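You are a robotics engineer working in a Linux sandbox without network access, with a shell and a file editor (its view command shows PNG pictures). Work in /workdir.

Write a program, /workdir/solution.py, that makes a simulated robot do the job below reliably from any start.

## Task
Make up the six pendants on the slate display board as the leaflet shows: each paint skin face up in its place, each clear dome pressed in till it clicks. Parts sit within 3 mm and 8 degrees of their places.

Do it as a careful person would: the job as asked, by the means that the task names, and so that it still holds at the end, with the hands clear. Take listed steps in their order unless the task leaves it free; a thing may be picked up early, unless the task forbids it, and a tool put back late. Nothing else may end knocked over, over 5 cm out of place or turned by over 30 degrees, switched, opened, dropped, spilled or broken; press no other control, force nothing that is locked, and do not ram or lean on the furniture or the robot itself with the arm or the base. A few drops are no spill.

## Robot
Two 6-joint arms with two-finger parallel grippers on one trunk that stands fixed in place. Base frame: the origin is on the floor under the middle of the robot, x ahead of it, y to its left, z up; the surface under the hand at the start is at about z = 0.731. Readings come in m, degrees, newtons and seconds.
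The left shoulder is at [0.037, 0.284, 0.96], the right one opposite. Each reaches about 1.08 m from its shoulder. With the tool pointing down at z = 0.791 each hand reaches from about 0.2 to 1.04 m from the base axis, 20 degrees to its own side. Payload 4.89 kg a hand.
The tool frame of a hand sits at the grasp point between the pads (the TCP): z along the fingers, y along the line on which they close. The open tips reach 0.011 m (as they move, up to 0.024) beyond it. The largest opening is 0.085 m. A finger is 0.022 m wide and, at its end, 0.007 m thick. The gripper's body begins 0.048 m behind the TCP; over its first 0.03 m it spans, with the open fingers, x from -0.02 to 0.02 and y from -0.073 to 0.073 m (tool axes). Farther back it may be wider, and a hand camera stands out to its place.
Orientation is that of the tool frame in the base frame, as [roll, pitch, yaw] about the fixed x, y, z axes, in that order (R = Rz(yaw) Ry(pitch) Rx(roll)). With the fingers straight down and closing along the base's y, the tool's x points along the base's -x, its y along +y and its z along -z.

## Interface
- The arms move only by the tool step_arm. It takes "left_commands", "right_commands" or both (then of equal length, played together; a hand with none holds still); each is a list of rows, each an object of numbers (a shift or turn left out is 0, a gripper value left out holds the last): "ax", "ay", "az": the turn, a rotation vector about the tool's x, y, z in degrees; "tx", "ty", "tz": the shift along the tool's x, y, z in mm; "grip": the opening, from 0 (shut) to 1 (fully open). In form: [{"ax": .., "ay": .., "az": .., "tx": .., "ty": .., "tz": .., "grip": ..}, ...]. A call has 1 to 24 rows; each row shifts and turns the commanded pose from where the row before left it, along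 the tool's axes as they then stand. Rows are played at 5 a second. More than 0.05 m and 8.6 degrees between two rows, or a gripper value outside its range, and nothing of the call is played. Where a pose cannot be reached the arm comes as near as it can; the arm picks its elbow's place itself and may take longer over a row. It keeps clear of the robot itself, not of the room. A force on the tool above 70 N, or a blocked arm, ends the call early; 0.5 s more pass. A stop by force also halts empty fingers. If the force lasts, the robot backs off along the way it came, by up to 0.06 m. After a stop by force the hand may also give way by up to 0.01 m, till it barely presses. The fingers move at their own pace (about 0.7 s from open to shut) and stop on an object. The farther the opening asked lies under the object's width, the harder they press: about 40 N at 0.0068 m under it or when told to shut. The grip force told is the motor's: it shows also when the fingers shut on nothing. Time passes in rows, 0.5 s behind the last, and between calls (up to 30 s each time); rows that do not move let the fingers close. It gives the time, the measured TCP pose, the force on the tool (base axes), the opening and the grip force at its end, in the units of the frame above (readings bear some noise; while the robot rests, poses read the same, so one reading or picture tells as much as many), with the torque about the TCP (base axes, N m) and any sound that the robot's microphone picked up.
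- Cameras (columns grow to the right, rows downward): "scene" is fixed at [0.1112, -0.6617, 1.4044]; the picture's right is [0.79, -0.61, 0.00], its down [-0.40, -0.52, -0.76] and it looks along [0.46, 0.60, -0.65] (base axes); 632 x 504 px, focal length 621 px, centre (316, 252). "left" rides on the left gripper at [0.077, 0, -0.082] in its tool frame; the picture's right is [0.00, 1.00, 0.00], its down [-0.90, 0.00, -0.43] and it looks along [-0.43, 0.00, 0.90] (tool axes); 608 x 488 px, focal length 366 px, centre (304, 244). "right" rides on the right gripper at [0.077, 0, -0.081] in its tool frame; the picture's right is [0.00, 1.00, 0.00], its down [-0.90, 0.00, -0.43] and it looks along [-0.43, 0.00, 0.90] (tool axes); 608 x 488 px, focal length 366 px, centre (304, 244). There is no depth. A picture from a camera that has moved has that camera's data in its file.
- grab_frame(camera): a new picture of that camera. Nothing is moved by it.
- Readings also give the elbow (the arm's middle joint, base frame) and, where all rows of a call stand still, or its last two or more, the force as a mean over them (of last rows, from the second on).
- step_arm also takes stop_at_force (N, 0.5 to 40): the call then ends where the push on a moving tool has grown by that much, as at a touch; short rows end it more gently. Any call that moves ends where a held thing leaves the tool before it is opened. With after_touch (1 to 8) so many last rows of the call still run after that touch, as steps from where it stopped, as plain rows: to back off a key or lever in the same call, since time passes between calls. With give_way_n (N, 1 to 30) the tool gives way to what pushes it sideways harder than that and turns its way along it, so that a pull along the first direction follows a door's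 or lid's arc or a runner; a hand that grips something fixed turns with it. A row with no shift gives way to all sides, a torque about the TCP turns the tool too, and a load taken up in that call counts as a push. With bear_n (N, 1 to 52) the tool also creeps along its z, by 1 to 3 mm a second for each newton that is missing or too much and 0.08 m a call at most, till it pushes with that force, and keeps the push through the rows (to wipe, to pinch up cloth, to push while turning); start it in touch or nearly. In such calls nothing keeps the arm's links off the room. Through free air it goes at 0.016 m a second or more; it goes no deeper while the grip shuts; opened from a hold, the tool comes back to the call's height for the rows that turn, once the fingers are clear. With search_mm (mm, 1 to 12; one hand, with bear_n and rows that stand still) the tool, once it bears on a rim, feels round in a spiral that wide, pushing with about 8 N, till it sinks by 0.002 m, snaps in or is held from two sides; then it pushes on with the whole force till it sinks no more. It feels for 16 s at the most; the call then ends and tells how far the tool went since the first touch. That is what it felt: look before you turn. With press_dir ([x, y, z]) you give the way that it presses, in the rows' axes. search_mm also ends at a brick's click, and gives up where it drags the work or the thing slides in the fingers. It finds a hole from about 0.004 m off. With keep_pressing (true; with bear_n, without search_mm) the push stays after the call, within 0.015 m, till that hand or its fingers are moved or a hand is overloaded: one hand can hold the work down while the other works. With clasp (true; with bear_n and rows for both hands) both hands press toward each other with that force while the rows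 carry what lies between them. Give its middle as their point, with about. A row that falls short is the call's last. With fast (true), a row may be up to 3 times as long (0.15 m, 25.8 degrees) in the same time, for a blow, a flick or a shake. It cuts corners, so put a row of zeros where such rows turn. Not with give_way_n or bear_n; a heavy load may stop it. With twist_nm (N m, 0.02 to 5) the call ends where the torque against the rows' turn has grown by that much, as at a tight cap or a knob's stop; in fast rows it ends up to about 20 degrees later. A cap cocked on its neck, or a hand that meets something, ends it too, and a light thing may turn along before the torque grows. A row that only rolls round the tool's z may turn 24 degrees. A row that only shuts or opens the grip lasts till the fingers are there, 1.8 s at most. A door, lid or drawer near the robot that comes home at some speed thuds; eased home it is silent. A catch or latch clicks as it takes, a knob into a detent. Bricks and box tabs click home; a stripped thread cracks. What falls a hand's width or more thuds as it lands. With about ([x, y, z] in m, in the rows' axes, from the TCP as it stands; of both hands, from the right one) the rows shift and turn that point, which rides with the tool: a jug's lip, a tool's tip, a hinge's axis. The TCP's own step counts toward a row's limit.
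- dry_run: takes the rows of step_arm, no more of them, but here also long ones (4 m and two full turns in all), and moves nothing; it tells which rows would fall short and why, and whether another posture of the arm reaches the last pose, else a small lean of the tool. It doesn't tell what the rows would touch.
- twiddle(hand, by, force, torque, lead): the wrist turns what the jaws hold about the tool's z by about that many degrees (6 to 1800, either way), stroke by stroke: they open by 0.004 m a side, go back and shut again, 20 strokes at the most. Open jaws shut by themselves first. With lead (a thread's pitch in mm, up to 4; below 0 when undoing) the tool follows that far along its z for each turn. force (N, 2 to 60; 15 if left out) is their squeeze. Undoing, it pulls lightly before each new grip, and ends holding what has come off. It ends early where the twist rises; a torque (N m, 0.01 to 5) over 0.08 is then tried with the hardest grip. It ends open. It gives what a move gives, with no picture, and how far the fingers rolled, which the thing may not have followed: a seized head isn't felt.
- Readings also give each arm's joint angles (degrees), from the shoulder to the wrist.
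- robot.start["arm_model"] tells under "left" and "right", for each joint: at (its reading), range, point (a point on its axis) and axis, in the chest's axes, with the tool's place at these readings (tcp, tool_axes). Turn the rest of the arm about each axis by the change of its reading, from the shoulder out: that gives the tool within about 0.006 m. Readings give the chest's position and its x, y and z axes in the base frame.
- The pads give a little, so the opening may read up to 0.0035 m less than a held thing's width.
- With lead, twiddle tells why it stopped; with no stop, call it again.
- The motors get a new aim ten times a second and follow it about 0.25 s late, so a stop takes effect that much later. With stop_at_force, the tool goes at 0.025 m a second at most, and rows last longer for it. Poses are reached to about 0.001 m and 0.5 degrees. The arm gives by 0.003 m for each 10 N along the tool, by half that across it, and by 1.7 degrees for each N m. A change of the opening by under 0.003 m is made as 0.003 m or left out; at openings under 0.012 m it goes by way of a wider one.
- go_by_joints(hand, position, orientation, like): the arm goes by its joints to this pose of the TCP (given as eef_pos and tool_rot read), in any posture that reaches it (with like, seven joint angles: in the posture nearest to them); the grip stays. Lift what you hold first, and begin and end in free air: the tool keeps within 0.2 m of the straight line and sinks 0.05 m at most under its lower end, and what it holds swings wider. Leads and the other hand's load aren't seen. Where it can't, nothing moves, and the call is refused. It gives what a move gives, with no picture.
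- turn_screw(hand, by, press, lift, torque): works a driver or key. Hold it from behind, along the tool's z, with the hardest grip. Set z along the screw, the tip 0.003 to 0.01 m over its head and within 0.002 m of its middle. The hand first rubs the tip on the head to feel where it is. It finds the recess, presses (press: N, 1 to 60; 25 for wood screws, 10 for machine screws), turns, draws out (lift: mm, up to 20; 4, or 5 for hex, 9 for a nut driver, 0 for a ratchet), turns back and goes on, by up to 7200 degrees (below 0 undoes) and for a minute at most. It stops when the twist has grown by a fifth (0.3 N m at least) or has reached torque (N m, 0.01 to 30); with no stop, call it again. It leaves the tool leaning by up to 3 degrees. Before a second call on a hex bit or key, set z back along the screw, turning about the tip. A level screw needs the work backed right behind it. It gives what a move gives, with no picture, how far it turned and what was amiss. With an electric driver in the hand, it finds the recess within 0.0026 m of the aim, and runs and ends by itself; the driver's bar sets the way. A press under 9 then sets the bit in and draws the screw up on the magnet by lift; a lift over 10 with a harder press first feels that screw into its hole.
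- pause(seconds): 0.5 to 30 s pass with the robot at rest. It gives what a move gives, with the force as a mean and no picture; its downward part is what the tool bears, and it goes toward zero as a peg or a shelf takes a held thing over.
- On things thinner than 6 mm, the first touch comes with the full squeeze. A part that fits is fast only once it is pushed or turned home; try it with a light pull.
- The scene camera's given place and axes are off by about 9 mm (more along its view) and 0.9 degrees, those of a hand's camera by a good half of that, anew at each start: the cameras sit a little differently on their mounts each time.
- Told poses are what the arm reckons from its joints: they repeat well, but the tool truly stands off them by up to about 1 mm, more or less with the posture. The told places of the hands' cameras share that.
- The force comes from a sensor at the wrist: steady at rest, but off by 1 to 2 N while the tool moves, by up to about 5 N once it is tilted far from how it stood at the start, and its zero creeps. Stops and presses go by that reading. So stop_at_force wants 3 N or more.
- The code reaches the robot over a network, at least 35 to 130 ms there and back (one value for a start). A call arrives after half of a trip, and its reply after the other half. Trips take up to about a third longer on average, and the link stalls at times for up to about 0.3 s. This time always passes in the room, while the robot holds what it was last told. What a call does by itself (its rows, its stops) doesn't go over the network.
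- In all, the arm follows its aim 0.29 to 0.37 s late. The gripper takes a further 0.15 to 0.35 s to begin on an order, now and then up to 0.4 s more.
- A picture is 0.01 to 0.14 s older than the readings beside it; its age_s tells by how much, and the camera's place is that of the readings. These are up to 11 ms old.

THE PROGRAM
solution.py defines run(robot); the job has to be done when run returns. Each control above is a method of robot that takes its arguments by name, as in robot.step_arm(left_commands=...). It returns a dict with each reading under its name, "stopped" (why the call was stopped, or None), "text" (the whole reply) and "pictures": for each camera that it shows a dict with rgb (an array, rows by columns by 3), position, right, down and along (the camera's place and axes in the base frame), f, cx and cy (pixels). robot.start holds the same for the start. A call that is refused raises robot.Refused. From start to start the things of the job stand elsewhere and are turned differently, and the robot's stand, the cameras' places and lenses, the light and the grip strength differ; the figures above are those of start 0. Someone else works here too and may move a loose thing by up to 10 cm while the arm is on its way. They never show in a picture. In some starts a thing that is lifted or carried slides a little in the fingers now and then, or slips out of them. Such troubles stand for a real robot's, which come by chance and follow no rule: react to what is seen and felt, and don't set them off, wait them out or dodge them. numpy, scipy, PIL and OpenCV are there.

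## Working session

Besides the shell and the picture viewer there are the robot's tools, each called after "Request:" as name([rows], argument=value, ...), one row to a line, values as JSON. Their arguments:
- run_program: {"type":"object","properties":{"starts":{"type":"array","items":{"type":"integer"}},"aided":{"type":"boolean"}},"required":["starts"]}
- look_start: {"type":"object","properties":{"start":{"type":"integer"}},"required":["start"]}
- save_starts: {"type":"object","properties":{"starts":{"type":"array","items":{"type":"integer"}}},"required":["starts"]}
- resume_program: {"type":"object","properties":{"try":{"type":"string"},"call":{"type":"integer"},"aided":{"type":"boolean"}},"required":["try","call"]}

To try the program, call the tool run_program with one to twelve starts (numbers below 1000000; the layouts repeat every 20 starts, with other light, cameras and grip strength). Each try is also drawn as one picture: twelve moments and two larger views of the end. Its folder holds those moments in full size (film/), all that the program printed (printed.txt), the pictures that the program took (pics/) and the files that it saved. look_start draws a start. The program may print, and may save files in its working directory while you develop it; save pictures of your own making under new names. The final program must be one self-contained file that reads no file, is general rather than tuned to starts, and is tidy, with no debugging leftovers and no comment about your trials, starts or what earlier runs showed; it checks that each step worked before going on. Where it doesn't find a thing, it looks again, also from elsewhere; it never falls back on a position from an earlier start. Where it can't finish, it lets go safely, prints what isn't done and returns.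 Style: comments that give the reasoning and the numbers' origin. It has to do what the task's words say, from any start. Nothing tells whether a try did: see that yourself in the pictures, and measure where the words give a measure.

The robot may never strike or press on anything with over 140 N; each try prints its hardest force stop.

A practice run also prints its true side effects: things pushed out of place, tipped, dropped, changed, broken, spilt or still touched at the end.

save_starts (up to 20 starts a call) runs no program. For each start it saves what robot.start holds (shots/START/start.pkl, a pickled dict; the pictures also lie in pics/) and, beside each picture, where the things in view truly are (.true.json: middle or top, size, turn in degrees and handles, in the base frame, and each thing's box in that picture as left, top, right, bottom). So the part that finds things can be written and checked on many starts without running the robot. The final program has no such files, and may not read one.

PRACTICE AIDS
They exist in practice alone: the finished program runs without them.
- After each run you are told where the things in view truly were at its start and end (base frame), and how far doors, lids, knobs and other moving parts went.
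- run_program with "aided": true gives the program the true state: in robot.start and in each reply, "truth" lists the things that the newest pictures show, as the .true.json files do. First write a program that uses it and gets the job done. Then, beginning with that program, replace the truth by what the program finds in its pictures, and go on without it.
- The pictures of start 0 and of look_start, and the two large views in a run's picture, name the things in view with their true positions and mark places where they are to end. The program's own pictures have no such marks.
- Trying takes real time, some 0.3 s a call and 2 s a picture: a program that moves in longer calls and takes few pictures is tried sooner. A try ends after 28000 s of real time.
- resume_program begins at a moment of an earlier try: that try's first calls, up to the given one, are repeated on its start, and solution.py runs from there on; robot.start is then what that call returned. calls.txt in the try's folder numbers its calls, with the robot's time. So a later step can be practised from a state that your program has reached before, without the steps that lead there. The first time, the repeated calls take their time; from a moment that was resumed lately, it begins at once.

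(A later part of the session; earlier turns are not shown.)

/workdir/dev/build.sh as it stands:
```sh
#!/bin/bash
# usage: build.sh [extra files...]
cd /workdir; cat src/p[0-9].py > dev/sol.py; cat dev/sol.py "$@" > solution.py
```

```bash
cd /workdir; cp -r src bak/src_047; dev/build.sh; cd dev; python lint.py; cd ..; awk 'length>100' solution.py | wc -l; wc -l solution.py; sed -n 1,420p solution.py
```

```text
undefined set() unused set()
0
2082 solution.py
"""Make up the six pendants on the slate display board.

The hands map the table with their cameras, calibrate those on a thing of known
shape, and then follow the leaflet: strips, bezels, paint skins, domes. Each part
goes through one loop: find it, measure it, grip it, measure it in the fingers,
seat it by feel, and look whether it sits. What goes wrong on the way only sends
the part round that loop again.

Lengths are in mm, angles in degrees and forces in N. A pose is a 4 x 4 matrix,
in the base frame unless said otherwise.
"""
import copy
import itertools
import operator

import cv2
import numpy as np
from numpy.linalg import inv, norm
from scipy import ndimage
from scipy.spatial.transform import Rotation


# ------------------------------------------------------------------ geometry

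def pose(at=(0, 0, 0), turn=(0, 0, 0)):
    """The pose with this origin and this rotation vector."""
    matrix = np.eye(4)
    matrix[:3, :3] = cv2.Rodrigues(np.radians(np.asarray(turn, float)))[0]
    matrix[:3, 3] = at
    return matrix


def flat(x, y, z, yaw=0):
    return pose((x, y, z), (0, 0, yaw))


def raised(where, height):
    return pose((0, 0, height)) @ where


def apply(where, points):
    return np.asarray(points, float) @ where[:3, :3].T + where[:3, 3]


def offset(start, end):
    """Shift and rotation vector from one pose to another, in the axes of the first."""
    step = inv(start) @ end
    return np.r_[step[:3, 3], Rotation.from_matrix(step[:3, :3]).as_rotvec(degrees=True)]


def nudged(where, step):
    """The reverse of offset."""
    return where @ pose(step[:3], step[3:])


def apart(one, other):
    """Distance between two poses as seen from above."""
    return norm(one[:2, 3] - other[:2, 3])


def yaw_of(where):
    return np.degrees(np.arctan2(-where[0, 1], where[1, 1]))


def tilt_of(where):
    return np.degrees(np.arccos(np.clip(where[2, 2], -1, 1)))


def wrapped(angle):
    return (angle + 180) % 360 - 180


def unit(vectors):
    return vectors / (norm(vectors, axis=-1, keepdims=True) + 1e-12)


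# -------------------------------------------------------------------- shapes
# An edge is sampled as rows of point, tangent and facing; a sample can be seen
# from the side that it faces. A facing is given as (outward, upward).
# All sizes were measured on the kit, by fitting these edges to close pictures.

TOP, BOTTOM, OUTSIDE = (0, 1), (0, -1), (1, -0.15)
CORNERS = np.array([(-1, -1), (1, -1), (1, 1), (-1, 1)])
OVERHEAD = np.array([0, 0, 1000])


def line(start, end, z, facing=TOP):
    """Samples of a level straight edge, with its outside to the right."""
    start, end = np.array([*start, z], float), np.array([*end, z], float)
    count = max(3, int(norm(end - start) / 4))
    along = unit(end - start)
    points = start + np.outer((np.arange(count) + 0.5) / count, end - start)
    faces = [along[1] * facing[0], -along[0] * facing[0], facing[1]]
    return np.c_[points, np.tile([*along, *faces], (count, 1))]


def rectangle(length, width, z, facing=TOP, y=0):
    corners = CORNERS * (length / 2, width / 2) + (0, y)
    return np.vstack([line(corners[i - 1], corners[i], z, facing) for i in range(4)])


def circle(radius, z, facing=TOP, centre=(0, 0), arc=(0, 360), count=60):
    angle = np.radians(arc[0] + (arc[1] - arc[0]) * (np.arange(count) + 0.5) / count)
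    cos, sin, one = np.cos(angle), np.sin(angle), np.ones(count)
    return np.c_[centre[0] + radius * cos, centre[1] + radius * sin, z * one,
                 -sin, cos, 0 * one, facing[0] * cos, facing[0] * sin, facing[1] * one]


def flanks(radius, low, high, eye):
    """The straight sides of a cylinder's silhouette, which show unless it is seen end on."""
    aside = radius * unit(np.cross(eye, (0, 0, 1)))
    heights = np.arange(low + 1, high, 1.5) if abs(unit(eye)[2]) < 0.6 else []
    samples = [(*(side * aside[:2]), z, 0, 0, 1, *eye) for side in (-1, 1) for z in heights]
    return np.reshape(samples, (-1, 9))


def puck(radius, low, high, *details):
    """The edges of a short cylinder, as a function of the eye that they are seen from."""
    above = np.vstack([circle(radius, high), circle(radius, low, OUTSIDE), *details])
    below = np.vstack([circle(radius, low, BOTTOM), circle(radius, high, (1, 0.15))])
    return lambda eye: np.r_[above if eye[2] > high else below, flanks(radius, low, high, eye)]


def dome_edges(eye):
    """A dome is a cylinder, 8 high, under a flattened cap. Being clear, it shows little
    more than its silhouette and its foot, whose far side the glass draws in a little."""
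    sight = unit(eye - (0, 0, 6))
    across = unit(np.cross(sight, (1, 0.3, 0)))
    normals = circle(1, 0)[:, :2] @ [across, np.cross(sight, across)]
    normals, axes = normals[normals[:, 2] > 0], np.array([17.3, 17.3, 7])
    cap = np.c_[axes * unit(axes * normals) + (0, 0, 8), np.cross(sight, normals),
                np.tile(sight, (len(normals), 1))]
    facing, far_radius = (TOP, 16) if eye[2] > 0 else (BOTTOM, 17)
    outer = np.degrees(np.arctan2(eye[1] * facing[1], eye[0] * facing[1]))
    return np.r_[cap, flanks(17.3, 0, 8, eye),
                 circle(17.3, 0, facing, arc=(outer - 90, outer + 90), count=30),
                 circle(far_radius, 0, facing, arc=(outer + 110, outer + 250), count=16)]


def facing_edges(edges, where, eye):
    """Those samples of a thing's edges that face an eye."""
    eye = apply(inv(where), eye)
    edges = edges(eye) if callable(edges) else edges
    return edges[np.sum(edges[:, 6:] * (eye - edges[:, :3]), axis=1) > 0]


class Shape:
    """A kind of thing. Its origin lies in the middle of its foot. It is measured by its
    edges; the outline holds those on its top, by which it is picked out in a wide view."""

    def __init__(self, name, size, edges):
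        self.name, self.edges = name, edges
        self.length, self.width, self.height = size
        self.round = self.length == self.width
        self.middle = np.array([0, 0, self.height / 2])
        outline = edges(OVERHEAD) if callable(edges) else edges
        self.outline = outline[outline[:, 2] == self.height]
        if self.round:
            rim = circle(self.width / 2, 0, count=20)[:, :2]
        else:
            corners = CORNERS * size[:2] / 2
            rim = np.vstack([np.linspace(corners[i - 1], corners[i], 5, False) for i in range(4)])
        self.hull = np.array([(x, y, z) for x, y in rim for z in (0, self.height)])

    def flipped(self, where):
        return where @ pose(self.middle, (0, 180, 0)) @ pose(-self.middle)

    def bottom(self, where):
        """Height of the lowest point at a pose."""
        return apply(where, self.hull)[:, 2].min()

    def distance(self, points):
        """Signed distance of points, given in the shape's frame, from its solid hull."""
        beyond = abs(points - self.middle) - np.array([self.length, self.width, self.height]) / 2
        if self.round:
            beyond = np.stack([norm(points[..., :2], axis=-1) - self.width / 2, beyond[..., 2]], -1)
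        return norm(np.maximum(beyond, 0), axis=-1) + np.minimum(beyond.max(axis=-1), 0)


# Seats in the frame of what holds them. Slots and loops point along +y.
RECESSES = [flat(0, 40, 13), flat(0, -40, 13)]
POCKETS = [flat(x, -4, 10) for x in (-58, 0, 58)]
SKIN_SEAT, DOME_SEAT = flat(0, 0, 3.5), flat(0, 0, 7.3)

BOARD = Shape("board", (210, 170, 18), np.vstack(
    [rectangle(210, 170, 18), rectangle(210, 170, 0, OUTSIDE)]
    + [rectangle(177.2, 59.2, 18, y=y) for y in (40, -40)]))
STRIP = Shape("strip", (176, 58, 14), np.vstack(
    [line(CORNERS[i - 1] * (88, 29), CORNERS[i] * (88, 29), 14) for i in range(3)]
    # The fourth side is broken by the slots, which lead into the three pockets.
    + [line((min(88, x + 22), 29), (max(-88, x - 22), 29), 14) for x in (-87, -29, 29, 87)]
    + [circle(20.6, 14, centre=(x, -4), arc=(112, 428), count=30) for x in (-58, 0, 58)]
    + [line((x + side, 17), (x + side, 28), 14) for x in (-58, 0, 58) for side in (-6.25, 6.25)]))
LOOP = np.vstack([circle(radius, z, facing, (0, 24.4), arc, count)
                  for z, facing in ((4.3, TOP), (1, BOTTOM))
                  for radius, arc, count in ((5.3, (-20, 200), 12), (2.75, (0, 360), 10))])
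WALL = puck(20, 2, 12, circle(18.45, 12))


def floor_edges(eye):
    """As much of the edge of a bezel's floor as shows through its mouth."""
    floor = circle(17.5, 3.5, (-1, 0))
    in_mouth = floor[:, :2] + (eye[:2] - floor[:, :2]) * (12 - 3.5) / max(eye[2] - 3.5, 1)
    return floor[norm(in_mouth, axis=1) < 18.45]


def cup_edges(eye):
    """A bezel without its loop."""
    return np.r_[WALL(eye), floor_edges(eye)]


BEZEL = Shape("bezel", (40, 40, 12), lambda eye: np.r_[cup_edges(eye), LOOP])
SKIN = Shape("skin", (34, 34, 4), puck(17, 0.6, 3.8))
DOME = Shape("dome", (34.6, 34.6, 15), dome_edges)
REST = Shape("skin rest", (188.6, 122.9, 10),
             np.r_[rectangle(188.6, 122.9, 10), rectangle(188.6, 122.9, 0, OUTSIDE)])
MAT = Shape("mat", (199, 135, 6),
            np.r_[rectangle(199, 135, 6, (-1, 0)), rectangle(199, 135, 0, (1, 0))])
POST = Shape("post", (20, 20, 19), circle(10, 19))  # the skins lie on six of these
POSTS = [flat(x, y, 0) for x in (-62, 0, 62) for y in (-31, 31)]
LEAFLET_WIDTH, LEAFLET_DEPTH, LEAFLET_HEIGHT = 424, 165, 275  # a wedge that leans back by 30

# The leaflet's view from above, with the loops up: rows from the top, then from the left.
COLOURS = [("red", "yellow", "green"), ("blue", "purple", "pink")]
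# As an average hand camera shows them: the table top's logarithms of red, green and blue
# less their mean, and the hues of the paints and of the wooden rest.
TOP_TINT = np.array([0, 0.095, -0.095])
HUES = {"red": 5, "yellow": 46, "green": 107, "blue": 225, "purple": 277, "pink": 347}
WOOD_HUE = 32


# -------------------------------------------------------------------- vision

def tip_of(opening):
    """How far the tips stand beyond the TCP. They swing on links; fitted to touches."""
    return np.sqrt(57.5 ** 2 - (opening / 2 - 5.6) ** 2) - 33.3


def sample(image, pixels):
    """The image's values at an array of fractional (column, row) places."""
    grid = pixels.reshape(len(pixels), -1, 2).astype(np.float32)
    values = cv2.remap(image, grid, None, cv2.INTER_LINEAR)
    return values.reshape(pixels.shape[:-1] + image.shape[2:])


def greenness(logs):
    return logs[..., 1] - (logs[..., 0] + logs[..., 2]) / 2


def white_balance(views):
    """Gains that undo the cast of a camera and the light. In views from high up, the
    greenest of the common colours is the table top's, and that is known."""
    colours = np.vstack([cv2.blur(view.rgb, (6, 6))[::6, ::6].reshape(-1, 3) for view in views])
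    logs = np.log(colours[colours.mean(axis=1) > min(28, colours.mean() / 2)] + 2.0)
    tints = logs - logs.mean(axis=1, keepdims=True)
    tint = np.median(tints[greenness(tints) >= np.percentile(greenness(tints), 80)], axis=0)
    for _ in range(6):
        tint = np.average(tints, 0, np.exp(-np.sum((tints - tint) ** 2, axis=1) / 0.04 ** 2))
    return np.exp(TOP_TINT - tint)


class View:
    """One picture of a hand's camera."""

    DARK = 20  # grey levels added before the logarithm, so that grain in the dark stays small

    def __init__(self, picture, arm):
        self.arm, self.tool, self.rgb = arm, arm.pose, picture["rgb"]
        self.told = pose(np.array(picture["position"]) * 1000)
        axes = np.transpose([picture[axis] for axis in ("right", "down", "along")])
        self.told[:3, :3] = Rotation.from_matrix(axes).as_matrix()
        self.focus = picture["f"]
        self.centre = np.array([picture["cx"], picture["cy"]]) - 0.5
        self.develop()
        self.clear = np.zeros(self.rgb.shape[:2], np.uint8)
        self.clear[4:-4, 4:-4] = 1
        # Boxes round each finger and its links; wider while the camera's place is unsure.
        half, tip, spare = arm.opening / 2, tip_of(arm.opening), 1 if arm.calibrated else 6
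        for depth, across, along in ((11, (half, half + 9), (tip - 40, tip)),
                                     (8, (half + 5, half + 16), (tip - 42, tip - 8)),
                                     (15, (half + 3, half + 26), (-60, tip - 42))):
            for side in (-1, 1):
                box = itertools.product((-depth - spare, depth + spare),
                                        (side * (across[0] - spare), side * (across[1] + spare)),
                                        (along[0], along[1] + spare))
                self.blank(self.clear, apply(self.tool, list(box)))

    def develop(self):
        """Balance the colours and take logarithms, in which an edge is as strong in shadow
        as in light."""
        balanced = np.float32(self.rgb * self.arm.gains)
        self.levels = cv2.GaussianBlur(balanced, (0, 0), 0.7) + self.DARK
        self.logs = np.log(self.levels)
        self.grain = max(0.003, np.median(norm(np.diff(self.logs[::4], axis=1), axis=2)))

    @property
    def camera(self):
        return self.told @ self.arm.mount_error

    @property
    def eye(self):
        return self.camera[:3, 3]

    def project(self, points, camera=None):
        camera = self.camera if camera is None else camera
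        local = (points - camera[:3, 3]) @ camera[:3, :3]
        return self.centre + self.focus * local[..., :2] / np.maximum(local[..., 2:], 5)

    def blank(self, mask, points):
        """Strike the convex hull of these points from a mask."""
        cv2.fillConvexPoly(mask, cv2.convexHull(np.int32(np.round(self.project(points)))), 0)

    def without(self, things, edges_only=False):
        """This view with things masked, for measuring what lies behind them; or with only
        their edges masked, so that those are not taken for another's."""
        other, mask = copy.copy(self), np.ones_like(self.clear)
        for thing in things:
            pieces = [thing.shape.hull]
            if edges_only:
                pieces = [edge[:3] + np.outer((-1, 1), edge[3:6])
                          for edge in facing_edges(thing.shape.edges, thing.pose, self.eye)]
            for piece in pieces:
                self.blank(mask, apply(thing.pose, piece))
        margin = np.ones((5, 5) if edges_only else (7, 7), np.uint8)
        other.clear = self.clear & cv2.erode(mask, margin)
        return other

    def shows(self, points):
        return sample(self.clear, self.project(points)) > 0

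    def slid(self, where, rise):
        """A pose moved along the line of sight, so that it shows at the same place."""
        sight = self.eye - where[:3, 3]
        return pose(sight * rise / sight[2]) @ where

    def disc(self, where, radius, z):
        """Pixels on a disc about a pose's axis: those that are not masked, if there are any."""
        points = apply(where, np.vstack([circle(ring, z, count=8 * ring)[:, :3]
                                         for ring in range(1, radius + 1)]))
        shown = self.shows(points)
        return self.project(points[shown | ~shown.any()])

    def colour(self, where, radius, z):
        """Median colour on such a disc: hue, saturation and logarithms."""
        logs = np.median(sample(self.logs, self.disc(where, radius, z)), axis=0)
        rgb = np.maximum(np.exp(logs) - self.DARK, 1)
        hue, saturation, _ = cv2.cvtColor(rgb[None, None], cv2.COLOR_RGB2HSV)[0, 0]
        return hue, saturation, logs

    def streaks(self, where, z, mirroring=False):
        """How far fine bright streaks stand out of the grain on the face of a round part."""
        grey, kernel = self.logs.mean(axis=2), cv2.getStructuringElement(cv2.MORPH_ELLIPSE, (7, 7))
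        bright = cv2.morphologyEx(grey, cv2.MORPH_TOPHAT, kernel)
        if mirroring:  # a flat face shows a lamp as a broad patch, whose ragged rim is no streak
            patch = cv2.dilate(grey - bright, kernel, iterations=4)
            bright[(bright > 0.1) & (patch > grey - 0.08)] = 0
        peaks, usual = np.percentile(sample(bright, self.disc(where, 12, z)), (97, 50))
        return peaks - 3 * usual


class Trace:
    """Where a view shows the edges that are expected at a pose.

    slide lets the whole pattern shift by so many pixels first, which keeps
    single samples from settling on a parallel edge. window is how far, in
    pixels, each sample then looks for itself.
    """

    STEP = 0.5  # pixels between the samples across an edge

    def __init__(self, view, edges, where, window=0.7, slide=0):
        edges = facing_edges(edges, where, view.eye)
        points = apply(where, edges[:, :3])
        used = view.shows(points) if len(edges) else np.zeros(0, bool)
        self.view, self.points = view, edges[used, :3]
        self.share, self.score = used.sum() / max(1, len(edges)), 0.0
        self.usable = used.sum() >= 8
        if not self.usable:
            return
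        pixels = view.project(points[used])
        along = unit(view.project(apply(where, self.points + 0.1 * edges[used, 3:6])) - pixels)
        self.normals = along[:, ::-1] * (1, -1)
        reach = np.ceil(slide + 2 * window + 2)
        across = np.arange(-reach, reach + 0.1, self.STEP)
        patch = sample(view.levels, pixels[:, None, None]
                       + across[:, None, None] * self.normals[:, None, None]
                       + np.array([-1.5, 0, 1.5])[:, None] * along[:, None, None])
        patch /= patch.mean(axis=(1, 2), keepdims=True)
        profile = patch.mean(axis=2)
        slope = norm(profile[:, 2:] - profile[:, :-2], axis=2) + 1e-9
        sideways = norm(patch[:, 1:-1, 2] - patch[:, 1:-1, 0], axis=2) / 3
        across = across[1:-1]
        # An edge counts fully once it stands clear of the grain and runs the right way.
        merit = slope ** 2 / (slope ** 2 + view.grain ** 2 + 4 * sideways ** 2)
        rows, expected = np.arange(len(pixels)), np.zeros(len(pixels))
        if slide:
            ridge = merit * (slope / ndimage.maximum_filter1d(slope, 7, axis=1)) ** 2
            shifts = np.mgrid[-slide:slide + 1, -slide:slide + 1].reshape(2, -1).T
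            moves = shifts[norm(shifts, axis=1) <= slide] @ self.normals.T
            cells = np.round((moves - across[0]) / self.STEP).astype(int)
            expected = moves[np.argmax(ridge[rows, cells].sum(axis=1))]
        crest = np.zeros(slope.shape, bool)
        crest[:, 1:-1] = (slope[:, 1:-1] >= slope[:, :-2]) & (slope[:, 1:-1] > slope[:, 2:])
        liking = crest * merit * np.exp(-0.5 * ((across - expected[:, None]) / (1.5 * window)) ** 2)
        best = np.clip(np.argmax(liking, axis=1), 1, len(across) - 2)
        before, peak, after = (slope[rows, best + i] for i in (-1, 0, 1))
        vertex = (after - before) / np.maximum(2 * (2 * peak - before - after), 1e-9)
        found = across[best] + self.STEP * np.clip(vertex, -1, 1)
        self.targets = pixels + found[:, None] * self.normals
        nearness = np.exp(-0.5 * ((found - expected) / window) ** 2)
        self.weights = (crest * merit)[rows, best] * nearness
        self.score = float(self.weights.mean())

    def misfit(self, where, camera=None):
        """Weighted distances from the edges. Errors along an edge are not independent,
        so that a view counts like 40 samples with 0.3 pixels of noise."""
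        pixels = self.view.project(apply(where, self.points), camera)
        scale = np.sqrt(self.weights * min(1, 40 / len(pixels))) / 0.3
        return scale * np.sum((pixels - self.targets) * self.normals, axis=1)
```

Request:
run_program(starts=[413,414,415,416,417,418,419,420,421,422,423,425])

```text
start 413: the program ran to its end; ended at 1218 s after 675 calls; force stops 0; side effects: none; picture: runs/048_start413/film.png
truly, at the start (base frame, m): slate display board middle [0.59, 0.206, 0.749], turned 78.0 degrees; display strip middle [0.448, 0.218, 0.747], turned -100.0 degrees; display strip middle [0.769, 0.562, 0.747], turned 77.0 degrees; pendant bezel middle [0.524, 0.658, 0.746], turned -146.0 degrees; red paint skin disc middle [0.665, -0.054, 0.761], turned -100.0 degrees; pendant bezel middle [0.581, 0.363, 0.746], turned -20.0 degrees; yellow paint skin disc middle [0.642, -0.176, 0.761], turned -100.0 degrees; pendant bezel middle [0.449, 0.404, 0.746], turned -167.0 degrees; green paint skin disc middle [0.604, -0.043, 0.761], turned -100.0 degrees; pendant bezel middle [0.671, 0.615, 0.746], turned 133.0 degrees; blue paint skin disc middle [0.581, -0.165, 0.761], turned -100.0 degrees; pendant bezel middle [0.761, 0.346, 0.746], turned -142.0 degrees; purple paint skin disc middle [0.592, -0.104, 0.761], turned -100.0 degrees; pendant bezel middle [0.493, 0.514, 0.746], turned -103.0 degrees; pink paint skin disc middle [0.653, -0.115, 0.761], turned -100.0 degrees; clear dome middle [0.324, 0.06, 0.748], turned -128.0 degrees
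truly, at the end (base frame, m): slate display board middle [0.59, 0.206, 0.749], turned 78.0 degrees; display strip middle [0.63, 0.198, 0.76], turned -102.0 degrees; display strip middle [0.552, 0.214, 0.76], turned -102.0 degrees; pendant bezel middle [0.552, 0.214, 0.769], turned -101.0 degrees; red paint skin disc middle [0.637, 0.255, 0.768], turned -102.0 degrees; pendant bezel middle [0.642, 0.254, 0.769], turned -101.0 degrees; yellow paint skin disc middle [0.626, 0.198, 0.768], turned -101.0 degrees; pendant bezel middle [0.541, 0.156, 0.769], turned -101.0 degrees; green paint skin disc middle [0.615, 0.142, 0.768], turned -102.0 degrees; pendant bezel middle [0.564, 0.27, 0.769], turned -103.0 degrees; blue paint skin disc middle [0.558, 0.271, 0.768], turned -103.0 degrees; pendant bezel middle [0.631, 0.197, 0.769], turned -102.0 degrees; purple paint skin disc middle [0.547, 0.215, 0.768], turned -103.0 degrees; pendant bezel middle [0.62, 0.14, 0.769], turned -102.0 degrees; pink paint skin disc middle [0.536, 0.156, 0.768], turned -101.0 degrees; clear dome middle [0.547, 0.215, 0.778], turned -141.0 degrees
Trouble: the part has slipped out
Trouble: the part has slipped out
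All six pendants are made up.

start 414: the program ran to its end; ended at 1525 s after 844 calls; force stops 0; side effects: none; picture: runs/048_start414/film.png
truly, at the start (base frame, m): slate display board middle [0.747, 0.19, 0.748], turned -108.0 degrees; display strip middle [0.582, 0.257, 0.746], turned -96.0 degrees; display strip middle [1.018, 0.445, 0.746], turned 158.0 degrees; pendant bezel middle [0.858, 0.595, 0.744], turned -126.0 degrees; red paint skin disc middle [0.809, -0.009, 0.76], turned -110.0 degrees; pendant bezel middle [0.854, 0.522, 0.744], turned 61.0 degrees; yellow paint skin disc middle [0.766, -0.125, 0.76], turned -110.0 degrees; pendant bezel middle [0.754, 0.385, 0.744], turned -113.0 degrees; green paint skin disc middle [0.751, 0.013, 0.76], turned -110.0 degrees; pendant bezel middle [0.912, 0.371, 0.744], turned -151.0 degrees; blue paint skin disc middle [0.708, -0.104, 0.76], turned -110.0 degrees; pendant bezel middle [0.664, 0.399, 0.744], turned -160.0 degrees; purple paint skin disc middle [0.729, -0.045, 0.76], turned -110.0 degrees; pendant bezel middle [0.748, 0.515, 0.744], turned 99.0 degrees; pink paint skin disc middle [0.787, -0.067, 0.76], turned -110.0 degrees; clear dome middle [0.56, 0.017, 0.752], turned 61.0 degrees
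truly, at the end (base frame, m): slate display board middle [0.747, 0.19, 0.748], turned -108.0 degrees; display strip middle [0.785, 0.176, 0.759], turned -108.0 degrees; display strip middle [0.71, 0.202, 0.759], turned -108.0 degrees; pendant bezel middle [0.693, 0.147, 0.767], turned -107.0 degrees; red paint skin disc middle [0.799, 0.232, 0.767], turned -109.0 degrees; pendant bezel middle [0.712, 0.202, 0.767], turned -108.0 degrees; yellow paint skin disc middle [0.781, 0.177, 0.767], turned -109.0 degrees; pendant bezel middle [0.805, 0.231, 0.767], turned -108.0 degrees; green paint skin disc middle [0.762, 0.122, 0.767], turned -111.0 degrees; pendant bezel middle [0.787, 0.176, 0.767], turned -109.0 degrees; blue paint skin disc middle [0.725, 0.258, 0.767], turned -108.0 degrees; pendant bezel middle [0.767, 0.121, 0.767], turned -110.0 degrees; purple paint skin disc middle [0.706, 0.203, 0.767], turned -107.0 degrees; pendant bezel middle [0.73, 0.257, 0.767], turned -107.0 degrees; pink paint skin disc middle [0.688, 0.148, 0.767], turned -109.0 degrees; clear dome middle [0.782, 0.177, 0.776], turned 73.0 degrees
Trouble: the part has slipped out
Trouble: the part has slipped out
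Trouble: the part does not sit in its seat
Trouble: the part has slipped out
Trouble: the part is not under the fingers
Trouble: the part has slipped out
All six pendants are made up.

start 415: the program ran to its end; ended at 1074 s after 618 calls; force stops 0; side effects: none; picture: runs/048_start415/film.png
truly, at the start (base frame, m): slate display board middle [0.534, 0.137, 0.746], turned -95.0 degrees; display strip middle [0.376, 0.111, 0.744], turned -81.0 degrees; display strip middle [0.657, 0.38, 0.744], turned -104.0 degrees; red paint skin disc middle [0.604, -0.076, 0.758], turned -65.0 degrees; pendant bezel middle [0.463, 0.445, 0.743], turned 93.0 degrees; yellow paint skin disc middle [0.657, -0.188, 0.758], turned -65.0 degrees; green paint skin disc middle [0.548, -0.102, 0.758], turned -65.0 degrees; pendant bezel middle [0.539, 0.511, 0.743], turned -174.0 degrees; blue paint skin disc middle [0.601, -0.214, 0.758], turned -65.0 degrees; pendant bezel middle [0.436, 0.342, 0.743], turned -148.0 degrees; purple paint skin disc middle [0.574, -0.158, 0.758], turned -65.0 degrees; pendant bezel middle [0.539, 0.321, 0.743], turned 20.0 degrees; pink paint skin disc middle [0.63, -0.132, 0.758], turned -65.0 degrees; clear dome middle [0.292, -0.282, 0.745], turned -105.0 degrees; clear dome middle [0.283, -0.034, 0.745], turned 132.0 degrees; clear dome middle [0.446, -0.069, 0.751], turned 86.0 degrees
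truly, at the end (base frame, m): slate display board middle [0.534, 0.137, 0.746], turned -95.0 degrees; display strip middle [0.575, 0.133, 0.757], turned -95.0 degrees; display strip middle [0.495, 0.14, 0.757], turned -95.0 degrees; pendant bezel middle [0.571, 0.075, 0.766], turned -95.0 degrees; red paint skin disc middle [0.575, 0.192, 0.765], turned -92.0 degrees; pendant bezel middle [0.501, 0.199, 0.766], turned -96.0 degrees; yellow paint skin disc middle [0.571, 0.133, 0.765], turned -97.0 degrees; pendant bezel middle [0.491, 0.083, 0.766], turned -96.0 degrees; green paint skin disc middle [0.566, 0.076, 0.765], turned -95.0 degrees; pendant bezel middle [0.496, 0.141, 0.766], turned -96.0 degrees; blue paint skin disc middle [0.496, 0.199, 0.765], turned -97.0 degrees; pendant bezel middle [0.576, 0.133, 0.766], turned -95.0 degrees; purple paint skin disc middle [0.49, 0.141, 0.765], turned -95.0 degrees; pendant bezel middle [0.58, 0.191, 0.766], turned -94.0 degrees; pink paint skin disc middle [0.486, 0.083, 0.765], turned -95.0 degrees; clear dome middle [0.486, 0.084, 0.775], turned -111.0 degrees
All six pendants are made up.

start 416: the program ran to its end; ended at 1181 s after 656 calls; force stops 0; side effects: none; picture: runs/048_start416/film.png
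truly, at the start (base frame, m): slate display board middle [0.75, 0.182, 0.749], turned -107.0 degrees; display strip middle [0.605, 0.36, 0.747], turned 53.0 degrees; display strip middle [0.977, 0.483, 0.747], turned 7.0 degrees; pendant bezel middle [0.64, 0.573, 0.746], turned -10.0 degrees; red paint skin disc middle [0.806, -0.036, 0.761], turned -106.0 degrees; pendant bezel middle [0.765, 0.468, 0.746], turned 26.0 degrees; yellow paint skin disc middle [0.772, -0.155, 0.761], turned -106.0 degrees; pendant bezel middle [0.789, 0.55, 0.746], turned -29.0 degrees; green paint skin disc middle [0.746, -0.019, 0.761], turned -106.0 degrees; pendant bezel middle [0.662, 0.655, 0.746], turned -53.0 degrees; blue paint skin disc middle [0.712, -0.139, 0.761], turned -106.0 degrees; pendant bezel middle [0.63, 0.503, 0.746], turned 175.0 degrees; purple paint skin disc middle [0.729, -0.079, 0.761], turned -106.0 degrees; pendant bezel middle [0.838, 0.334, 0.746], turned 152.0 degrees; pink paint skin disc middle [0.789, -0.096, 0.761], turned -106.0 degrees; clear dome middle [0.611, 0.217, 0.748], turned -26.0 degrees
truly, at the end (base frame, m): slate display board middle [0.75, 0.182, 0.749], turned -107.0 degrees; display strip middle [0.789, 0.171, 0.76], turned -107.0 degrees; display strip middle [0.713, 0.194, 0.76], turned -107.0 degrees; pendant bezel middle [0.714, 0.195, 0.769], turned -107.0 degrees; red paint skin disc middle [0.802, 0.228, 0.768], turned -107.0 degrees; pendant bezel middle [0.791, 0.171, 0.769], turned -108.0 degrees; yellow paint skin disc middle [0.785, 0.173, 0.768], turned -109.0 degrees; pendant bezel middle [0.731, 0.25, 0.769], turned -107.0 degrees; green paint skin disc middle [0.769, 0.117, 0.768], turned -107.0 degrees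; pendant bezel middle [0.697, 0.139, 0.769], turned -107.0 degrees; blue paint skin disc middle [0.726, 0.252, 0.768], turned -107.0 degrees; pendant bezel middle [0.774, 0.116, 0.769], turned -107.0 degrees; purple paint skin disc middle [0.709, 0.196, 0.768], turned -108.0 degrees; pendant bezel middle [0.807, 0.227, 0.769], turned -107.0 degrees; pink paint skin disc middle [0.693, 0.141, 0.768], turned -108.0 degrees; clear dome middle [0.802, 0.228, 0.778], turned -11.0 degrees
Trouble: the part has slipped out
All six pendants are made up.

start 417: the program ran to its end; ended at 1124 s after 636 calls; force stops 0; side effects: none; picture: runs/048_start417/film.png
truly, at the start (base frame, m): slate display board middle [0.534, 0.226, 0.754], turned -87.0 degrees; display strip middle [0.364, 0.238, 0.752], turned -87.0 degrees; display strip middle [0.721, 0.539, 0.752], turned -150.0 degrees; pendant bezel middle [0.519, 0.615, 0.751], turned -131.0 degrees; red paint skin disc middle [0.619, -0.013, 0.766], turned -87.0 degrees; pendant bezel middle [0.336, 0.588, 0.751], turned -51.0 degrees; yellow paint skin disc middle [0.626, -0.137, 0.766], turned -87.0 degrees; pendant bezel middle [0.317, 0.403, 0.751], turned 75.0 degrees; green paint skin disc middle [0.557, -0.017, 0.766], turned -87.0 degrees; pendant bezel middle [0.501, 0.452, 0.751], turned -61.0 degrees; blue paint skin disc middle [0.564, -0.141, 0.766], turned -87.0 degrees; pendant bezel middle [0.411, 0.404, 0.751], turned -90.0 degrees; purple paint skin disc middle [0.561, -0.079, 0.766], turned -87.0 degrees; pendant bezel middle [0.601, 0.412, 0.751], turned -91.0 degrees; pink paint skin disc middle [0.623, -0.075, 0.766], turned -87.0 degrees; clear dome middle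 [0.377, -0.029, 0.758], turned 97.0 degrees
truly, at the end (base frame, m): slate display board middle [0.534, 0.226, 0.754], turned -87.0 degrees; display strip middle [0.575, 0.228, 0.765], turned -87.0 degrees; display strip middle [0.495, 0.223, 0.765], turned -87.0 degrees; pendant bezel middle [0.499, 0.164, 0.774], turned -85.0 degrees; red paint skin disc middle [0.566, 0.285, 0.773], turned -87.0 degrees; pendant bezel middle [0.496, 0.222, 0.774], turned -87.0 degrees; yellow paint skin disc middle [0.571, 0.227, 0.773], turned -87.0 degrees; pendant bezel middle [0.493, 0.28, 0.774], turned -86.0 degrees; green paint skin disc middle [0.574, 0.168, 0.773], turned -81.0 degrees; pendant bezel middle [0.575, 0.228, 0.774], turned -87.0 degrees; blue paint skin disc middle [0.488, 0.28, 0.773], turned -86.0 degrees; pendant bezel middle [0.58, 0.17, 0.774], turned -83.0 degrees; purple paint skin disc middle [0.491, 0.222, 0.773], turned -87.0 degrees; pendant bezel middle [0.572, 0.285, 0.774], turned -87.0 degrees; pink paint skin disc middle [0.494, 0.165, 0.773], turned -81.0 degrees; clear dome middle [0.491, 0.222, 0.783], turned 99.0 degrees
All six pendants are made up.

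start 418: the program ran to its end; ended at 1981 s after 831 calls; force stops 0; side effects: none; picture: runs/048_start418/film.png
truly, at the start (base frame, m): slate display board middle [0.73, 0.24, 0.748], turned 134.0 degrees; display strip middle [0.556, 0.194, 0.746], turned -60.0 degrees; display strip middle [0.6, 0.644, 0.746], turned 42.0 degrees; pendant bezel middle [0.501, 0.472, 0.745], turned 130.0 degrees; red paint skin disc middle [0.864, 0.116, 0.76], turned -49.0 degrees; pendant bezel middle [0.448, 0.32, 0.745], turned 16.0 degrees; yellow paint skin disc middle [0.946, 0.022, 0.76], turned -49.0 degrees; pendant bezel middle [0.678, 0.426, 0.745], turned 72.0 degrees; green paint skin disc middle [0.817, 0.075, 0.76], turned -49.0 degrees; pendant bezel middle [0.401, 0.465, 0.745], turned -77.0 degrees; blue paint skin disc middle [0.899, -0.018, 0.76], turned -49.0 degrees; pendant bezel middle [0.538, 0.391, 0.745], turned 133.0 degrees; purple paint skin disc middle [0.858, 0.028, 0.76], turned -49.0 degrees; pink paint skin disc middle [0.905, 0.069, 0.76], turned -49.0 degrees; clear dome middle [0.685, -0.158, 0.746], turned 66.0 degrees; clear dome middle [0.739, -0.247, 0.746], turned 39.0 degrees
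truly, at the end (base frame, m): slate display board middle [0.73, 0.24, 0.748], turned 134.0 degrees; display strip middle [0.76, 0.268, 0.759], turned -46.0 degrees; display strip middle [0.702, 0.213, 0.759], turned -46.0 degrees; pendant bezel middle [0.801, 0.226, 0.768], turned -45.0 degrees; red paint skin disc middle [0.717, 0.308, 0.767], turned -46.0 degrees; pendant bezel middle [0.761, 0.269, 0.768], turned -48.0 degrees; yellow paint skin disc middle [0.757, 0.266, 0.767], turned -48.0 degrees; pendant bezel middle [0.743, 0.172, 0.768], turned -46.0 degrees; green paint skin disc middle [0.797, 0.223, 0.767], turned -46.0 degrees; pendant bezel middle [0.663, 0.255, 0.768], turned -45.0 degrees; blue paint skin disc middle [0.659, 0.251, 0.767], turned -46.0 degrees; pendant bezel middle [0.721, 0.31, 0.768], turned -46.0 degrees; purple paint skin disc middle [0.7, 0.211, 0.767], turned -46.0 degrees; pendant bezel middle [0.704, 0.214, 0.768], turned -46.0 degrees; pink paint skin disc middle [0.74, 0.169, 0.767], turned -46.0 degrees; clear dome middle [0.66, 0.252, 0.777], turned 81.0 degrees
Trouble: the part is no longer where it was seen
All six pendants are made up.

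start 419: the program ran to its end; ended at 1187 s after 658 calls; force stops 0; side effects: none; picture: runs/048_start419/film.png
truly, at the start (base frame, m): slate display board middle [0.515, 0.029, 0.746], turned -88.0 degrees; display strip middle [0.326, 0.025, 0.744], turned -100.0 degrees; display strip middle [0.585, 0.39, 0.744], turned 76.0 degrees; pendant bezel middle [0.453, 0.438, 0.743], turned 97.0 degrees; red paint skin disc middle [0.541, -0.147, 0.758], turned -89.0 degrees; pendant bezel middle [0.341, 0.272, 0.743], turned -27.0 degrees; yellow paint skin disc middle [0.544, -0.271, 0.758], turned -89.0 degrees; pendant bezel middle [0.448, 0.197, 0.743], turned 72.0 degrees; green paint skin disc middle [0.479, -0.149, 0.758], turned -89.0 degrees; blue paint skin disc middle [0.482, -0.273, 0.758], turned -89.0 degrees; pendant bezel middle [0.376, 0.361, 0.743], turned -137.0 degrees; purple paint skin disc middle [0.481, -0.211, 0.758], turned -89.0 degrees; pendant bezel middle [0.525, 0.226, 0.743], turned -150.0 degrees; pink paint skin disc middle [0.543, -0.209, 0.758], turned -89.0 degrees; clear dome middle [0.625, -0.293, 0.745], turned -60.0 degrees; clear dome middle [0.271, -0.239, 0.751], turned -138.0 degrees
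truly, at the end (base frame, m): slate display board middle [0.515, 0.029, 0.746], turned -88.0 degrees; display strip middle [0.556, 0.03, 0.757], turned -88.0 degrees; display strip middle [0.476, 0.028, 0.757], turned -88.0 degrees; pendant bezel middle [0.478, -0.029, 0.766], turned -88.0 degrees; red paint skin disc middle [0.549, 0.089, 0.765], turned -88.0 degrees; pendant bezel middle [0.475, 0.087, 0.766], turned -88.0 degrees; yellow paint skin disc middle [0.551, 0.031, 0.765], turned -88.0 degrees; pendant bezel middle [0.554, 0.089, 0.766], turned -88.0 degrees; green paint skin disc middle [0.553, -0.027, 0.765], turned -89.0 degrees; pendant bezel middle [0.558, -0.027, 0.766], turned -90.0 degrees; blue paint skin disc middle [0.47, 0.086, 0.765], turned -87.0 degrees; pendant bezel middle [0.476, 0.029, 0.766], turned -88.0 degrees; purple paint skin disc middle [0.471, 0.029, 0.765], turned -88.0 degrees; pendant bezel middle [0.557, 0.031, 0.766], turned -88.0 degrees; pink paint skin disc middle [0.473, -0.029, 0.765], turned -88.0 degrees; clear dome middle [0.552, 0.031, 0.775], turned -58.0 degrees
Trouble: the part is not under the fingers
Trouble: the part is no longer where it was seen
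All six pendants are made up.

start 420: the program ran to its end; ended at 1071 s after 600 calls; force stops 0; side effects: none; picture: runs/048_start420/film.png
truly, at the start (base frame, m): slate display board middle [0.547, 0.093, 0.753], turned 170.0 degrees; display strip middle [0.352, 0.114, 0.751], turned -104.0 degrees; display strip middle [0.578, 0.477, 0.751], turned -60.0 degrees; pendant bezel middle [0.455, 0.362, 0.75], turned 140.0 degrees; red paint skin disc middle [0.626, -0.104, 0.765], turned -90.0 degrees; pendant bezel middle [0.318, 0.487, 0.75], turned -79.0 degrees; yellow paint skin disc middle [0.627, -0.228, 0.765], turned -90.0 degrees; pendant bezel middle [0.353, 0.299, 0.75], turned -165.0 degrees; green paint skin disc middle [0.564, -0.104, 0.765], turned -90.0 degrees; pendant bezel middle [0.559, 0.329, 0.75], turned -169.0 degrees; blue paint skin disc middle [0.565, -0.228, 0.765], turned -90.0 degrees; pendant bezel middle [0.761, 0.391, 0.75], turned -27.0 degrees; purple paint skin disc middle [0.564, -0.166, 0.765], turned -90.0 degrees; pendant bezel middle [0.455, 0.446, 0.75], turned -44.0 degrees; pink paint skin disc middle [0.626, -0.166, 0.765], turned -90.0 degrees; clear dome middle [0.335, -0.175, 0.751], turned 94.0 degrees
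truly, at the end (base frame, m): slate display board middle [0.547, 0.093, 0.753], turned 170.0 degrees; display strip middle [0.555, 0.133, 0.764], turned -10.0 degrees; display strip middle [0.541, 0.054, 0.764], turned -10.0 degrees; pendant bezel middle [0.555, 0.134, 0.773], turned -10.0 degrees; red paint skin disc middle [0.497, 0.138, 0.772], turned -9.0 degrees; pendant bezel middle [0.599, 0.045, 0.773], turned -9.0 degrees; yellow paint skin disc middle [0.555, 0.129, 0.772], turned -9.0 degrees; pendant bezel middle [0.484, 0.065, 0.773], turned -10.0 degrees; green paint skin disc middle [0.611, 0.118, 0.772], turned -10.0 degrees; pendant bezel middle [0.497, 0.144, 0.773], turned -10.0 degrees; blue paint skin disc middle [0.483, 0.06, 0.772], turned -10.0 degrees; pendant bezel middle [0.612, 0.124, 0.773], turned -9.0 degrees; purple paint skin disc middle [0.542, 0.05, 0.772], turned -10.0 degrees; pendant bezel middle [0.542, 0.055, 0.773], turned -10.0 degrees; pink paint skin disc middle [0.598, 0.039, 0.772], turned -10.0 degrees; clear dome middle [0.483, 0.06, 0.782], turned 80.0 degrees
All six pendants are made up.

start 421: the program ran to its end; ended at 1247 s after 670 calls; force stops 0; side effects: none; picture: runs/048_start421/film.png
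truly, at the start (base frame, m): slate display board middle [0.503, 0.082, 0.74], turned 98.0 degrees; display strip middle [0.297, 0.064, 0.738], turned -93.0 degrees; display strip middle [0.531, 0.325, 0.738], turned -87.0 degrees; pendant bezel middle [0.268, 0.233, 0.737], turned -43.0 degrees; red paint skin disc middle [0.568, -0.128, 0.752], turned -95.0 degrees; pendant bezel middle [0.443, 0.265, 0.737], turned 76.0 degrees; yellow paint skin disc middle [0.558, -0.251, 0.752], turned -95.0 degrees; pendant bezel middle [0.35, 0.217, 0.737], turned 58.0 degrees; green paint skin disc middle [0.506, -0.123, 0.752], turned -95.0 degrees; pendant bezel middle [0.447, 0.44, 0.737], turned 90.0 degrees; blue paint skin disc middle [0.497, -0.246, 0.752], turned -95.0 degrees; pendant bezel middle [0.297, 0.344, 0.737], turned -45.0 degrees; purple paint skin disc middle [0.501, -0.185, 0.752], turned -95.0 degrees; pendant bezel middle [0.66, 0.279, 0.737], turned 14.0 degrees; pink paint skin disc middle [0.563, -0.189, 0.752], turned -95.0 degrees; clear dome middle [0.362, 0.041, 0.739], turned -108.0 degrees
truly, at the end (base frame, m): slate display board middle [0.503, 0.082, 0.74], turned 98.0 degrees; display strip middle [0.464, 0.077, 0.751], turned -82.0 degrees; display strip middle [0.543, 0.087, 0.751], turned -82.0 degrees; pendant bezel middle [0.457, 0.135, 0.76], turned -82.0 degrees; red paint skin disc middle [0.532, 0.144, 0.759], turned -81.0 degrees; pendant bezel middle [0.537, 0.145, 0.76], turned -83.0 degrees; yellow paint skin disc middle [0.541, 0.087, 0.759], turned -83.0 degrees; pendant bezel middle [0.553, 0.03, 0.76], turned -83.0 degrees; green paint skin disc middle [0.548, 0.029, 0.759], turned -82.0 degrees; pendant bezel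 middle [0.473, 0.02, 0.76], turned -83.0 degrees; blue paint skin disc middle [0.452, 0.134, 0.759], turned -82.0 degrees; pendant bezel middle [0.465, 0.077, 0.76], turned -83.0 degrees; purple paint skin disc middle [0.46, 0.076, 0.759], turned -85.0 degrees; pendant bezel middle [0.545, 0.088, 0.76], turned -83.0 degrees; pink paint skin disc middle [0.469, 0.019, 0.759], turned -83.0 degrees; clear dome middle [0.532, 0.144, 0.769], turned -102.0 degrees
Trouble: the part has slipped out
Trouble: the part has slipped out
Trouble: the part has slipped out
All six pendants are made up.

start 422: the program ran to its end; ended at 1201 s after 678 calls; force stops 0; side effects: none; picture: runs/048_start422/film.png
truly, at the start (base frame, m): slate display board middle [0.765, 0.171, 0.751], turned 103.0 degrees; display strip middle [0.604, 0.177, 0.749], turned 84.0 degrees; display strip middle [0.803, 0.557, 0.749], turned -90.0 degrees; pendant bezel middle [0.522, 0.33, 0.748], turned -10.0 degrees; red paint skin disc middle [0.804, -0.06, 0.763], turned -89.0 degrees; pendant bezel middle [0.646, 0.568, 0.748], turned -45.0 degrees; yellow paint skin disc middle [0.807, -0.184, 0.763], turned -89.0 degrees; pendant bezel middle [0.852, 0.377, 0.748], turned 123.0 degrees; green paint skin disc middle [0.742, -0.061, 0.763], turned -89.0 degrees; pendant bezel middle [0.709, 0.482, 0.748], turned -155.0 degrees; blue paint skin disc middle [0.745, -0.185, 0.763], turned -89.0 degrees; pendant bezel middle [0.757, 0.344, 0.748], turned -170.0 degrees; purple paint skin disc middle [0.744, -0.123, 0.763], turned -89.0 degrees; pendant bezel middle [0.57, 0.485, 0.748], turned -44.0 degrees; pink paint skin disc middle [0.806, -0.122, 0.763],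 turned -89.0 degrees; clear dome middle [0.639, -0.134, 0.755], turned -35.0 degrees
truly, at the end (base frame, m): slate display board middle [0.765, 0.171, 0.751], turned 103.0 degrees; display strip middle [0.805, 0.18, 0.762], turned -77.0 degrees; display strip middle [0.727, 0.161, 0.762], turned -77.0 degrees; pendant bezel middle [0.82, 0.123, 0.771], turned -77.0 degrees; red paint skin disc middle [0.787, 0.236, 0.77], turned -76.0 degrees; pendant bezel middle [0.741, 0.104, 0.771], turned -76.0 degrees; yellow paint skin disc middle [0.801, 0.177, 0.77], turned -77.0 degrees; pendant bezel middle [0.806, 0.179, 0.771], turned -77.0 degrees; green paint skin disc middle [0.815, 0.121, 0.77], turned -76.0 degrees; pendant bezel middle [0.715, 0.217, 0.771], turned -76.0 degrees; blue paint skin disc middle [0.71, 0.217, 0.77], turned -77.0 degrees; pendant bezel middle [0.792, 0.237, 0.771], turned -76.0 degrees; purple paint skin disc middle [0.723, 0.16, 0.77], turned -77.0 degrees; pendant bezel middle [0.728, 0.161, 0.771], turned -77.0 degrees; pink paint skin disc middle [0.736, 0.104, 0.77], turned -76.0 degrees; clear dome middle [0.815, 0.122, 0.78], turned -20.0 degrees
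Trouble: the part is not under the fingers
All six pendants are made up.

start 423: the program ran to its end; ended at 1141 s after 647 calls; force stops 0; side effects: none; picture: runs/048_start423/film.png
truly, at the start (base frame, m): slate display board middle [0.665, 0.138, 0.748], turned -82.0 degrees; display strip middle [0.507, 0.168, 0.746], turned -100.0 degrees; display strip middle [0.821, 0.406, 0.746], turned -77.0 degrees; pendant bezel middle [0.533, 0.3, 0.745], turned -87.0 degrees; red paint skin disc middle [0.703, -0.056, 0.76], turned -105.0 degrees; pendant bezel middle [0.663, 0.513, 0.745], turned 160.0 degrees; yellow paint skin disc middle [0.671, -0.176, 0.76], turned -105.0 degrees; pendant bezel middle [0.663, 0.448, 0.745], turned -101.0 degrees; green paint skin disc middle [0.643, -0.04, 0.76], turned -105.0 degrees; pendant bezel middle [0.466, 0.393, 0.745], turned 39.0 degrees; blue paint skin disc middle [0.611, -0.159, 0.76], turned -105.0 degrees; pendant bezel middle [0.678, 0.312, 0.745], turned -140.0 degrees; purple paint skin disc middle [0.627, -0.1, 0.76], turned -105.0 degrees; pendant bezel middle [0.534, 0.558, 0.745], turned 175.0 degrees; pink paint skin disc middle [0.687, -0.116, 0.76], turned -105.0 degrees; clear dome middle [0.447, -0.091, 0.753], turned 63.0 degrees
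truly, at the end (base frame, m): slate display board middle [0.665, 0.138, 0.748], turned -82.0 degrees; display strip middle [0.705, 0.143, 0.759], turned -82.0 degrees; display strip middle [0.626, 0.133, 0.759], turned -82.0 degrees; pendant bezel middle [0.707, 0.143, 0.768], turned -82.0 degrees; red paint skin disc middle [0.695, 0.2, 0.767], turned -82.0 degrees; pendant bezel middle [0.627, 0.133, 0.768], turned -83.0 degrees; yellow paint skin disc middle [0.702, 0.142, 0.767], turned -82.0 degrees; pendant bezel middle [0.714, 0.086, 0.768], turned -81.0 degrees; green paint skin disc middle [0.709, 0.085, 0.767], turned -82.0 degrees; pendant bezel middle [0.619, 0.19, 0.768], turned -80.0 degrees; blue paint skin disc middle [0.615, 0.189, 0.767], turned -81.0 degrees; pendant bezel middle [0.699, 0.201, 0.768], turned -82.0 degrees; purple paint skin disc middle [0.621, 0.132, 0.767], turned -84.0 degrees; pendant bezel middle [0.635, 0.075, 0.768], turned -82.0 degrees; pink paint skin disc middle [0.63, 0.075, 0.767], turned -83.0 degrees; clear dome middle [0.702, 0.143, 0.777], turned 72.0 degrees
Trouble: the part is not under the fingers
Trouble: the part is no longer where it was seen
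All six pendants are made up.

start 425: the program ran to its end; ended at 1113 s after 614 calls; force stops 0; side effects: none; picture: runs/048_start425/film.png
truly, at the start (base frame, m): slate display board middle [0.567, -0.031, 0.744], turned -123.0 degrees; display strip middle [0.679, 0.208, 0.742], turned 92.0 degrees; pendant bezel middle [0.634, 0.359, 0.741], turned 1.0 degrees; red paint skin disc middle [0.591, -0.223, 0.756], turned -99.0 degrees; pendant bezel middle [0.368, 0.153, 0.741], turned 137.0 degrees; yellow paint skin disc middle [0.571, -0.345, 0.756], turned -99.0 degrees; green paint skin disc middle [0.529, -0.213, 0.756], turned -99.0 degrees; pendant bezel middle [0.517, 0.399, 0.741], turned -143.0 degrees; blue paint skin disc middle [0.51, -0.335, 0.756], turned -99.0 degrees; pendant bezel middle [0.427, 0.313, 0.741], turned -126.0 degrees; purple paint skin disc middle [0.52, -0.274, 0.756], turned -99.0 degrees; pendant bezel middle [0.508, 0.306, 0.741], turned 82.0 degrees; pink paint skin disc middle [0.581, -0.284, 0.756], turned -99.0 degrees; clear dome middle [0.359, -0.246, 0.748], turned 83.0 degrees; clear dome middle [0.739, -0.341, 0.742], turned 104.0 degrees; clear dome middle [0.436, -0.444, 0.742], turned -64.0 degrees
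truly, at the end (base frame, m): slate display board middle [0.568, -0.031, 0.744], turned -123.0 degrees; display strip middle [0.602, -0.053, 0.755], turned -123.0 degrees; display strip middle [0.535, -0.01, 0.755], turned -123.0 degrees; pendant bezel middle [0.536, -0.01, 0.764], turned -123.0 degrees; red paint skin disc middle [0.63, -0.003, 0.763], turned -124.0 degrees; pendant bezel middle [0.634, -0.004, 0.764], turned -124.0 degrees; yellow paint skin disc middle [0.599, -0.049, 0.763], turned -124.0 degrees; pendant bezel middle [0.603, -0.053, 0.764], turned -124.0 degrees; green paint skin disc middle [0.568, -0.099, 0.763], turned -123.0 degrees; pendant bezel middle [0.504, -0.059, 0.764], turned -123.0 degrees; blue paint skin disc middle [0.563, 0.042, 0.763], turned -124.0 degrees; pendant bezel middle [0.567, 0.039, 0.764], turned -124.0 degrees; purple paint skin disc middle [0.531, -0.007, 0.763], turned -123.0 degrees; pendant bezel middle [0.571, -0.102, 0.764], turned -124.0 degrees; pink paint skin disc middle [0.5, -0.056, 0.763], turned -124.0 degrees; clear dome middle [0.599, -0.05, 0.773], turned 80.0 degrees
Trouble: the part is not under the fingers
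All six pendants are made up.
```

```bash
cd /workdir; ls runs/048_start417 runs/048_start417/film | head -40; cat dev/chk.py; head -5 runs/048_start417/calls.txt; cat dev/t87.py
```

```text
runs/048_start417:
calls.txt
film
film.png
pics
printed.txt
solution.py

runs/048_start417/film:
00_0s.png
01_26s.png
02_97s.png
03_128s.png
04_199s.png
05_282s.png
06_350s.png
07_492s.png
08_610s.png
09_756s.png
10_1034s.png
11_1124s.png
# summary of logs: clicks, troubles, last line
import glob,sys,collections,re
for d in sorted(glob.glob('/workdir/runs/%s*'%sys.argv[1])):
    L=open(d+'/log.txt').read()
    T=collections.Counter(re.findall(r'Trouble: (?:the )?(.{0,32})',L))
    print(d[-12:],'snaps',L.count('read snap'),'gather',L.count('GATHERED'),'laid',L.count('LAID'),'drag',L.count('DRAGGED'),dict(T))
1 1.8 s step_arm
2 3.7 s step_arm
3 3.7 s grab_frame
4 6.1 s step_arm
5 6.1 s grab_frame
from off import *
for r in runs(*sys.argv[1:]):
    S=load(r);H={}
    for i,s in enumerate(S):
        T=[t for t in s['truth'] or [] if 'centre' in t]
        b=[w for n,w,c,se in s['things'] if n=='board']
        for t in T:
            if 'skin disc' in t['name'] and b and norm(np.array(t['centre'][:2])*1000-b[0][:2,3])<90 and abs(t['centre'][2]*1000-s['z']-28.5)<1.6:
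                e=int(round(wrapped(t['yaw']-yaw_of(b[0]))));h=H.setdefault(t['name'].split()[0],[])
                if not h or abs(h[-1][1]-e)>1: h.append((i,e))
    print(r,' '.join(k+':'+','.join('%d'%e if j==0 else '#%d>%d'%(i,e) for j,(i,e) in enumerate(h)) for k,h in H.items()))
```

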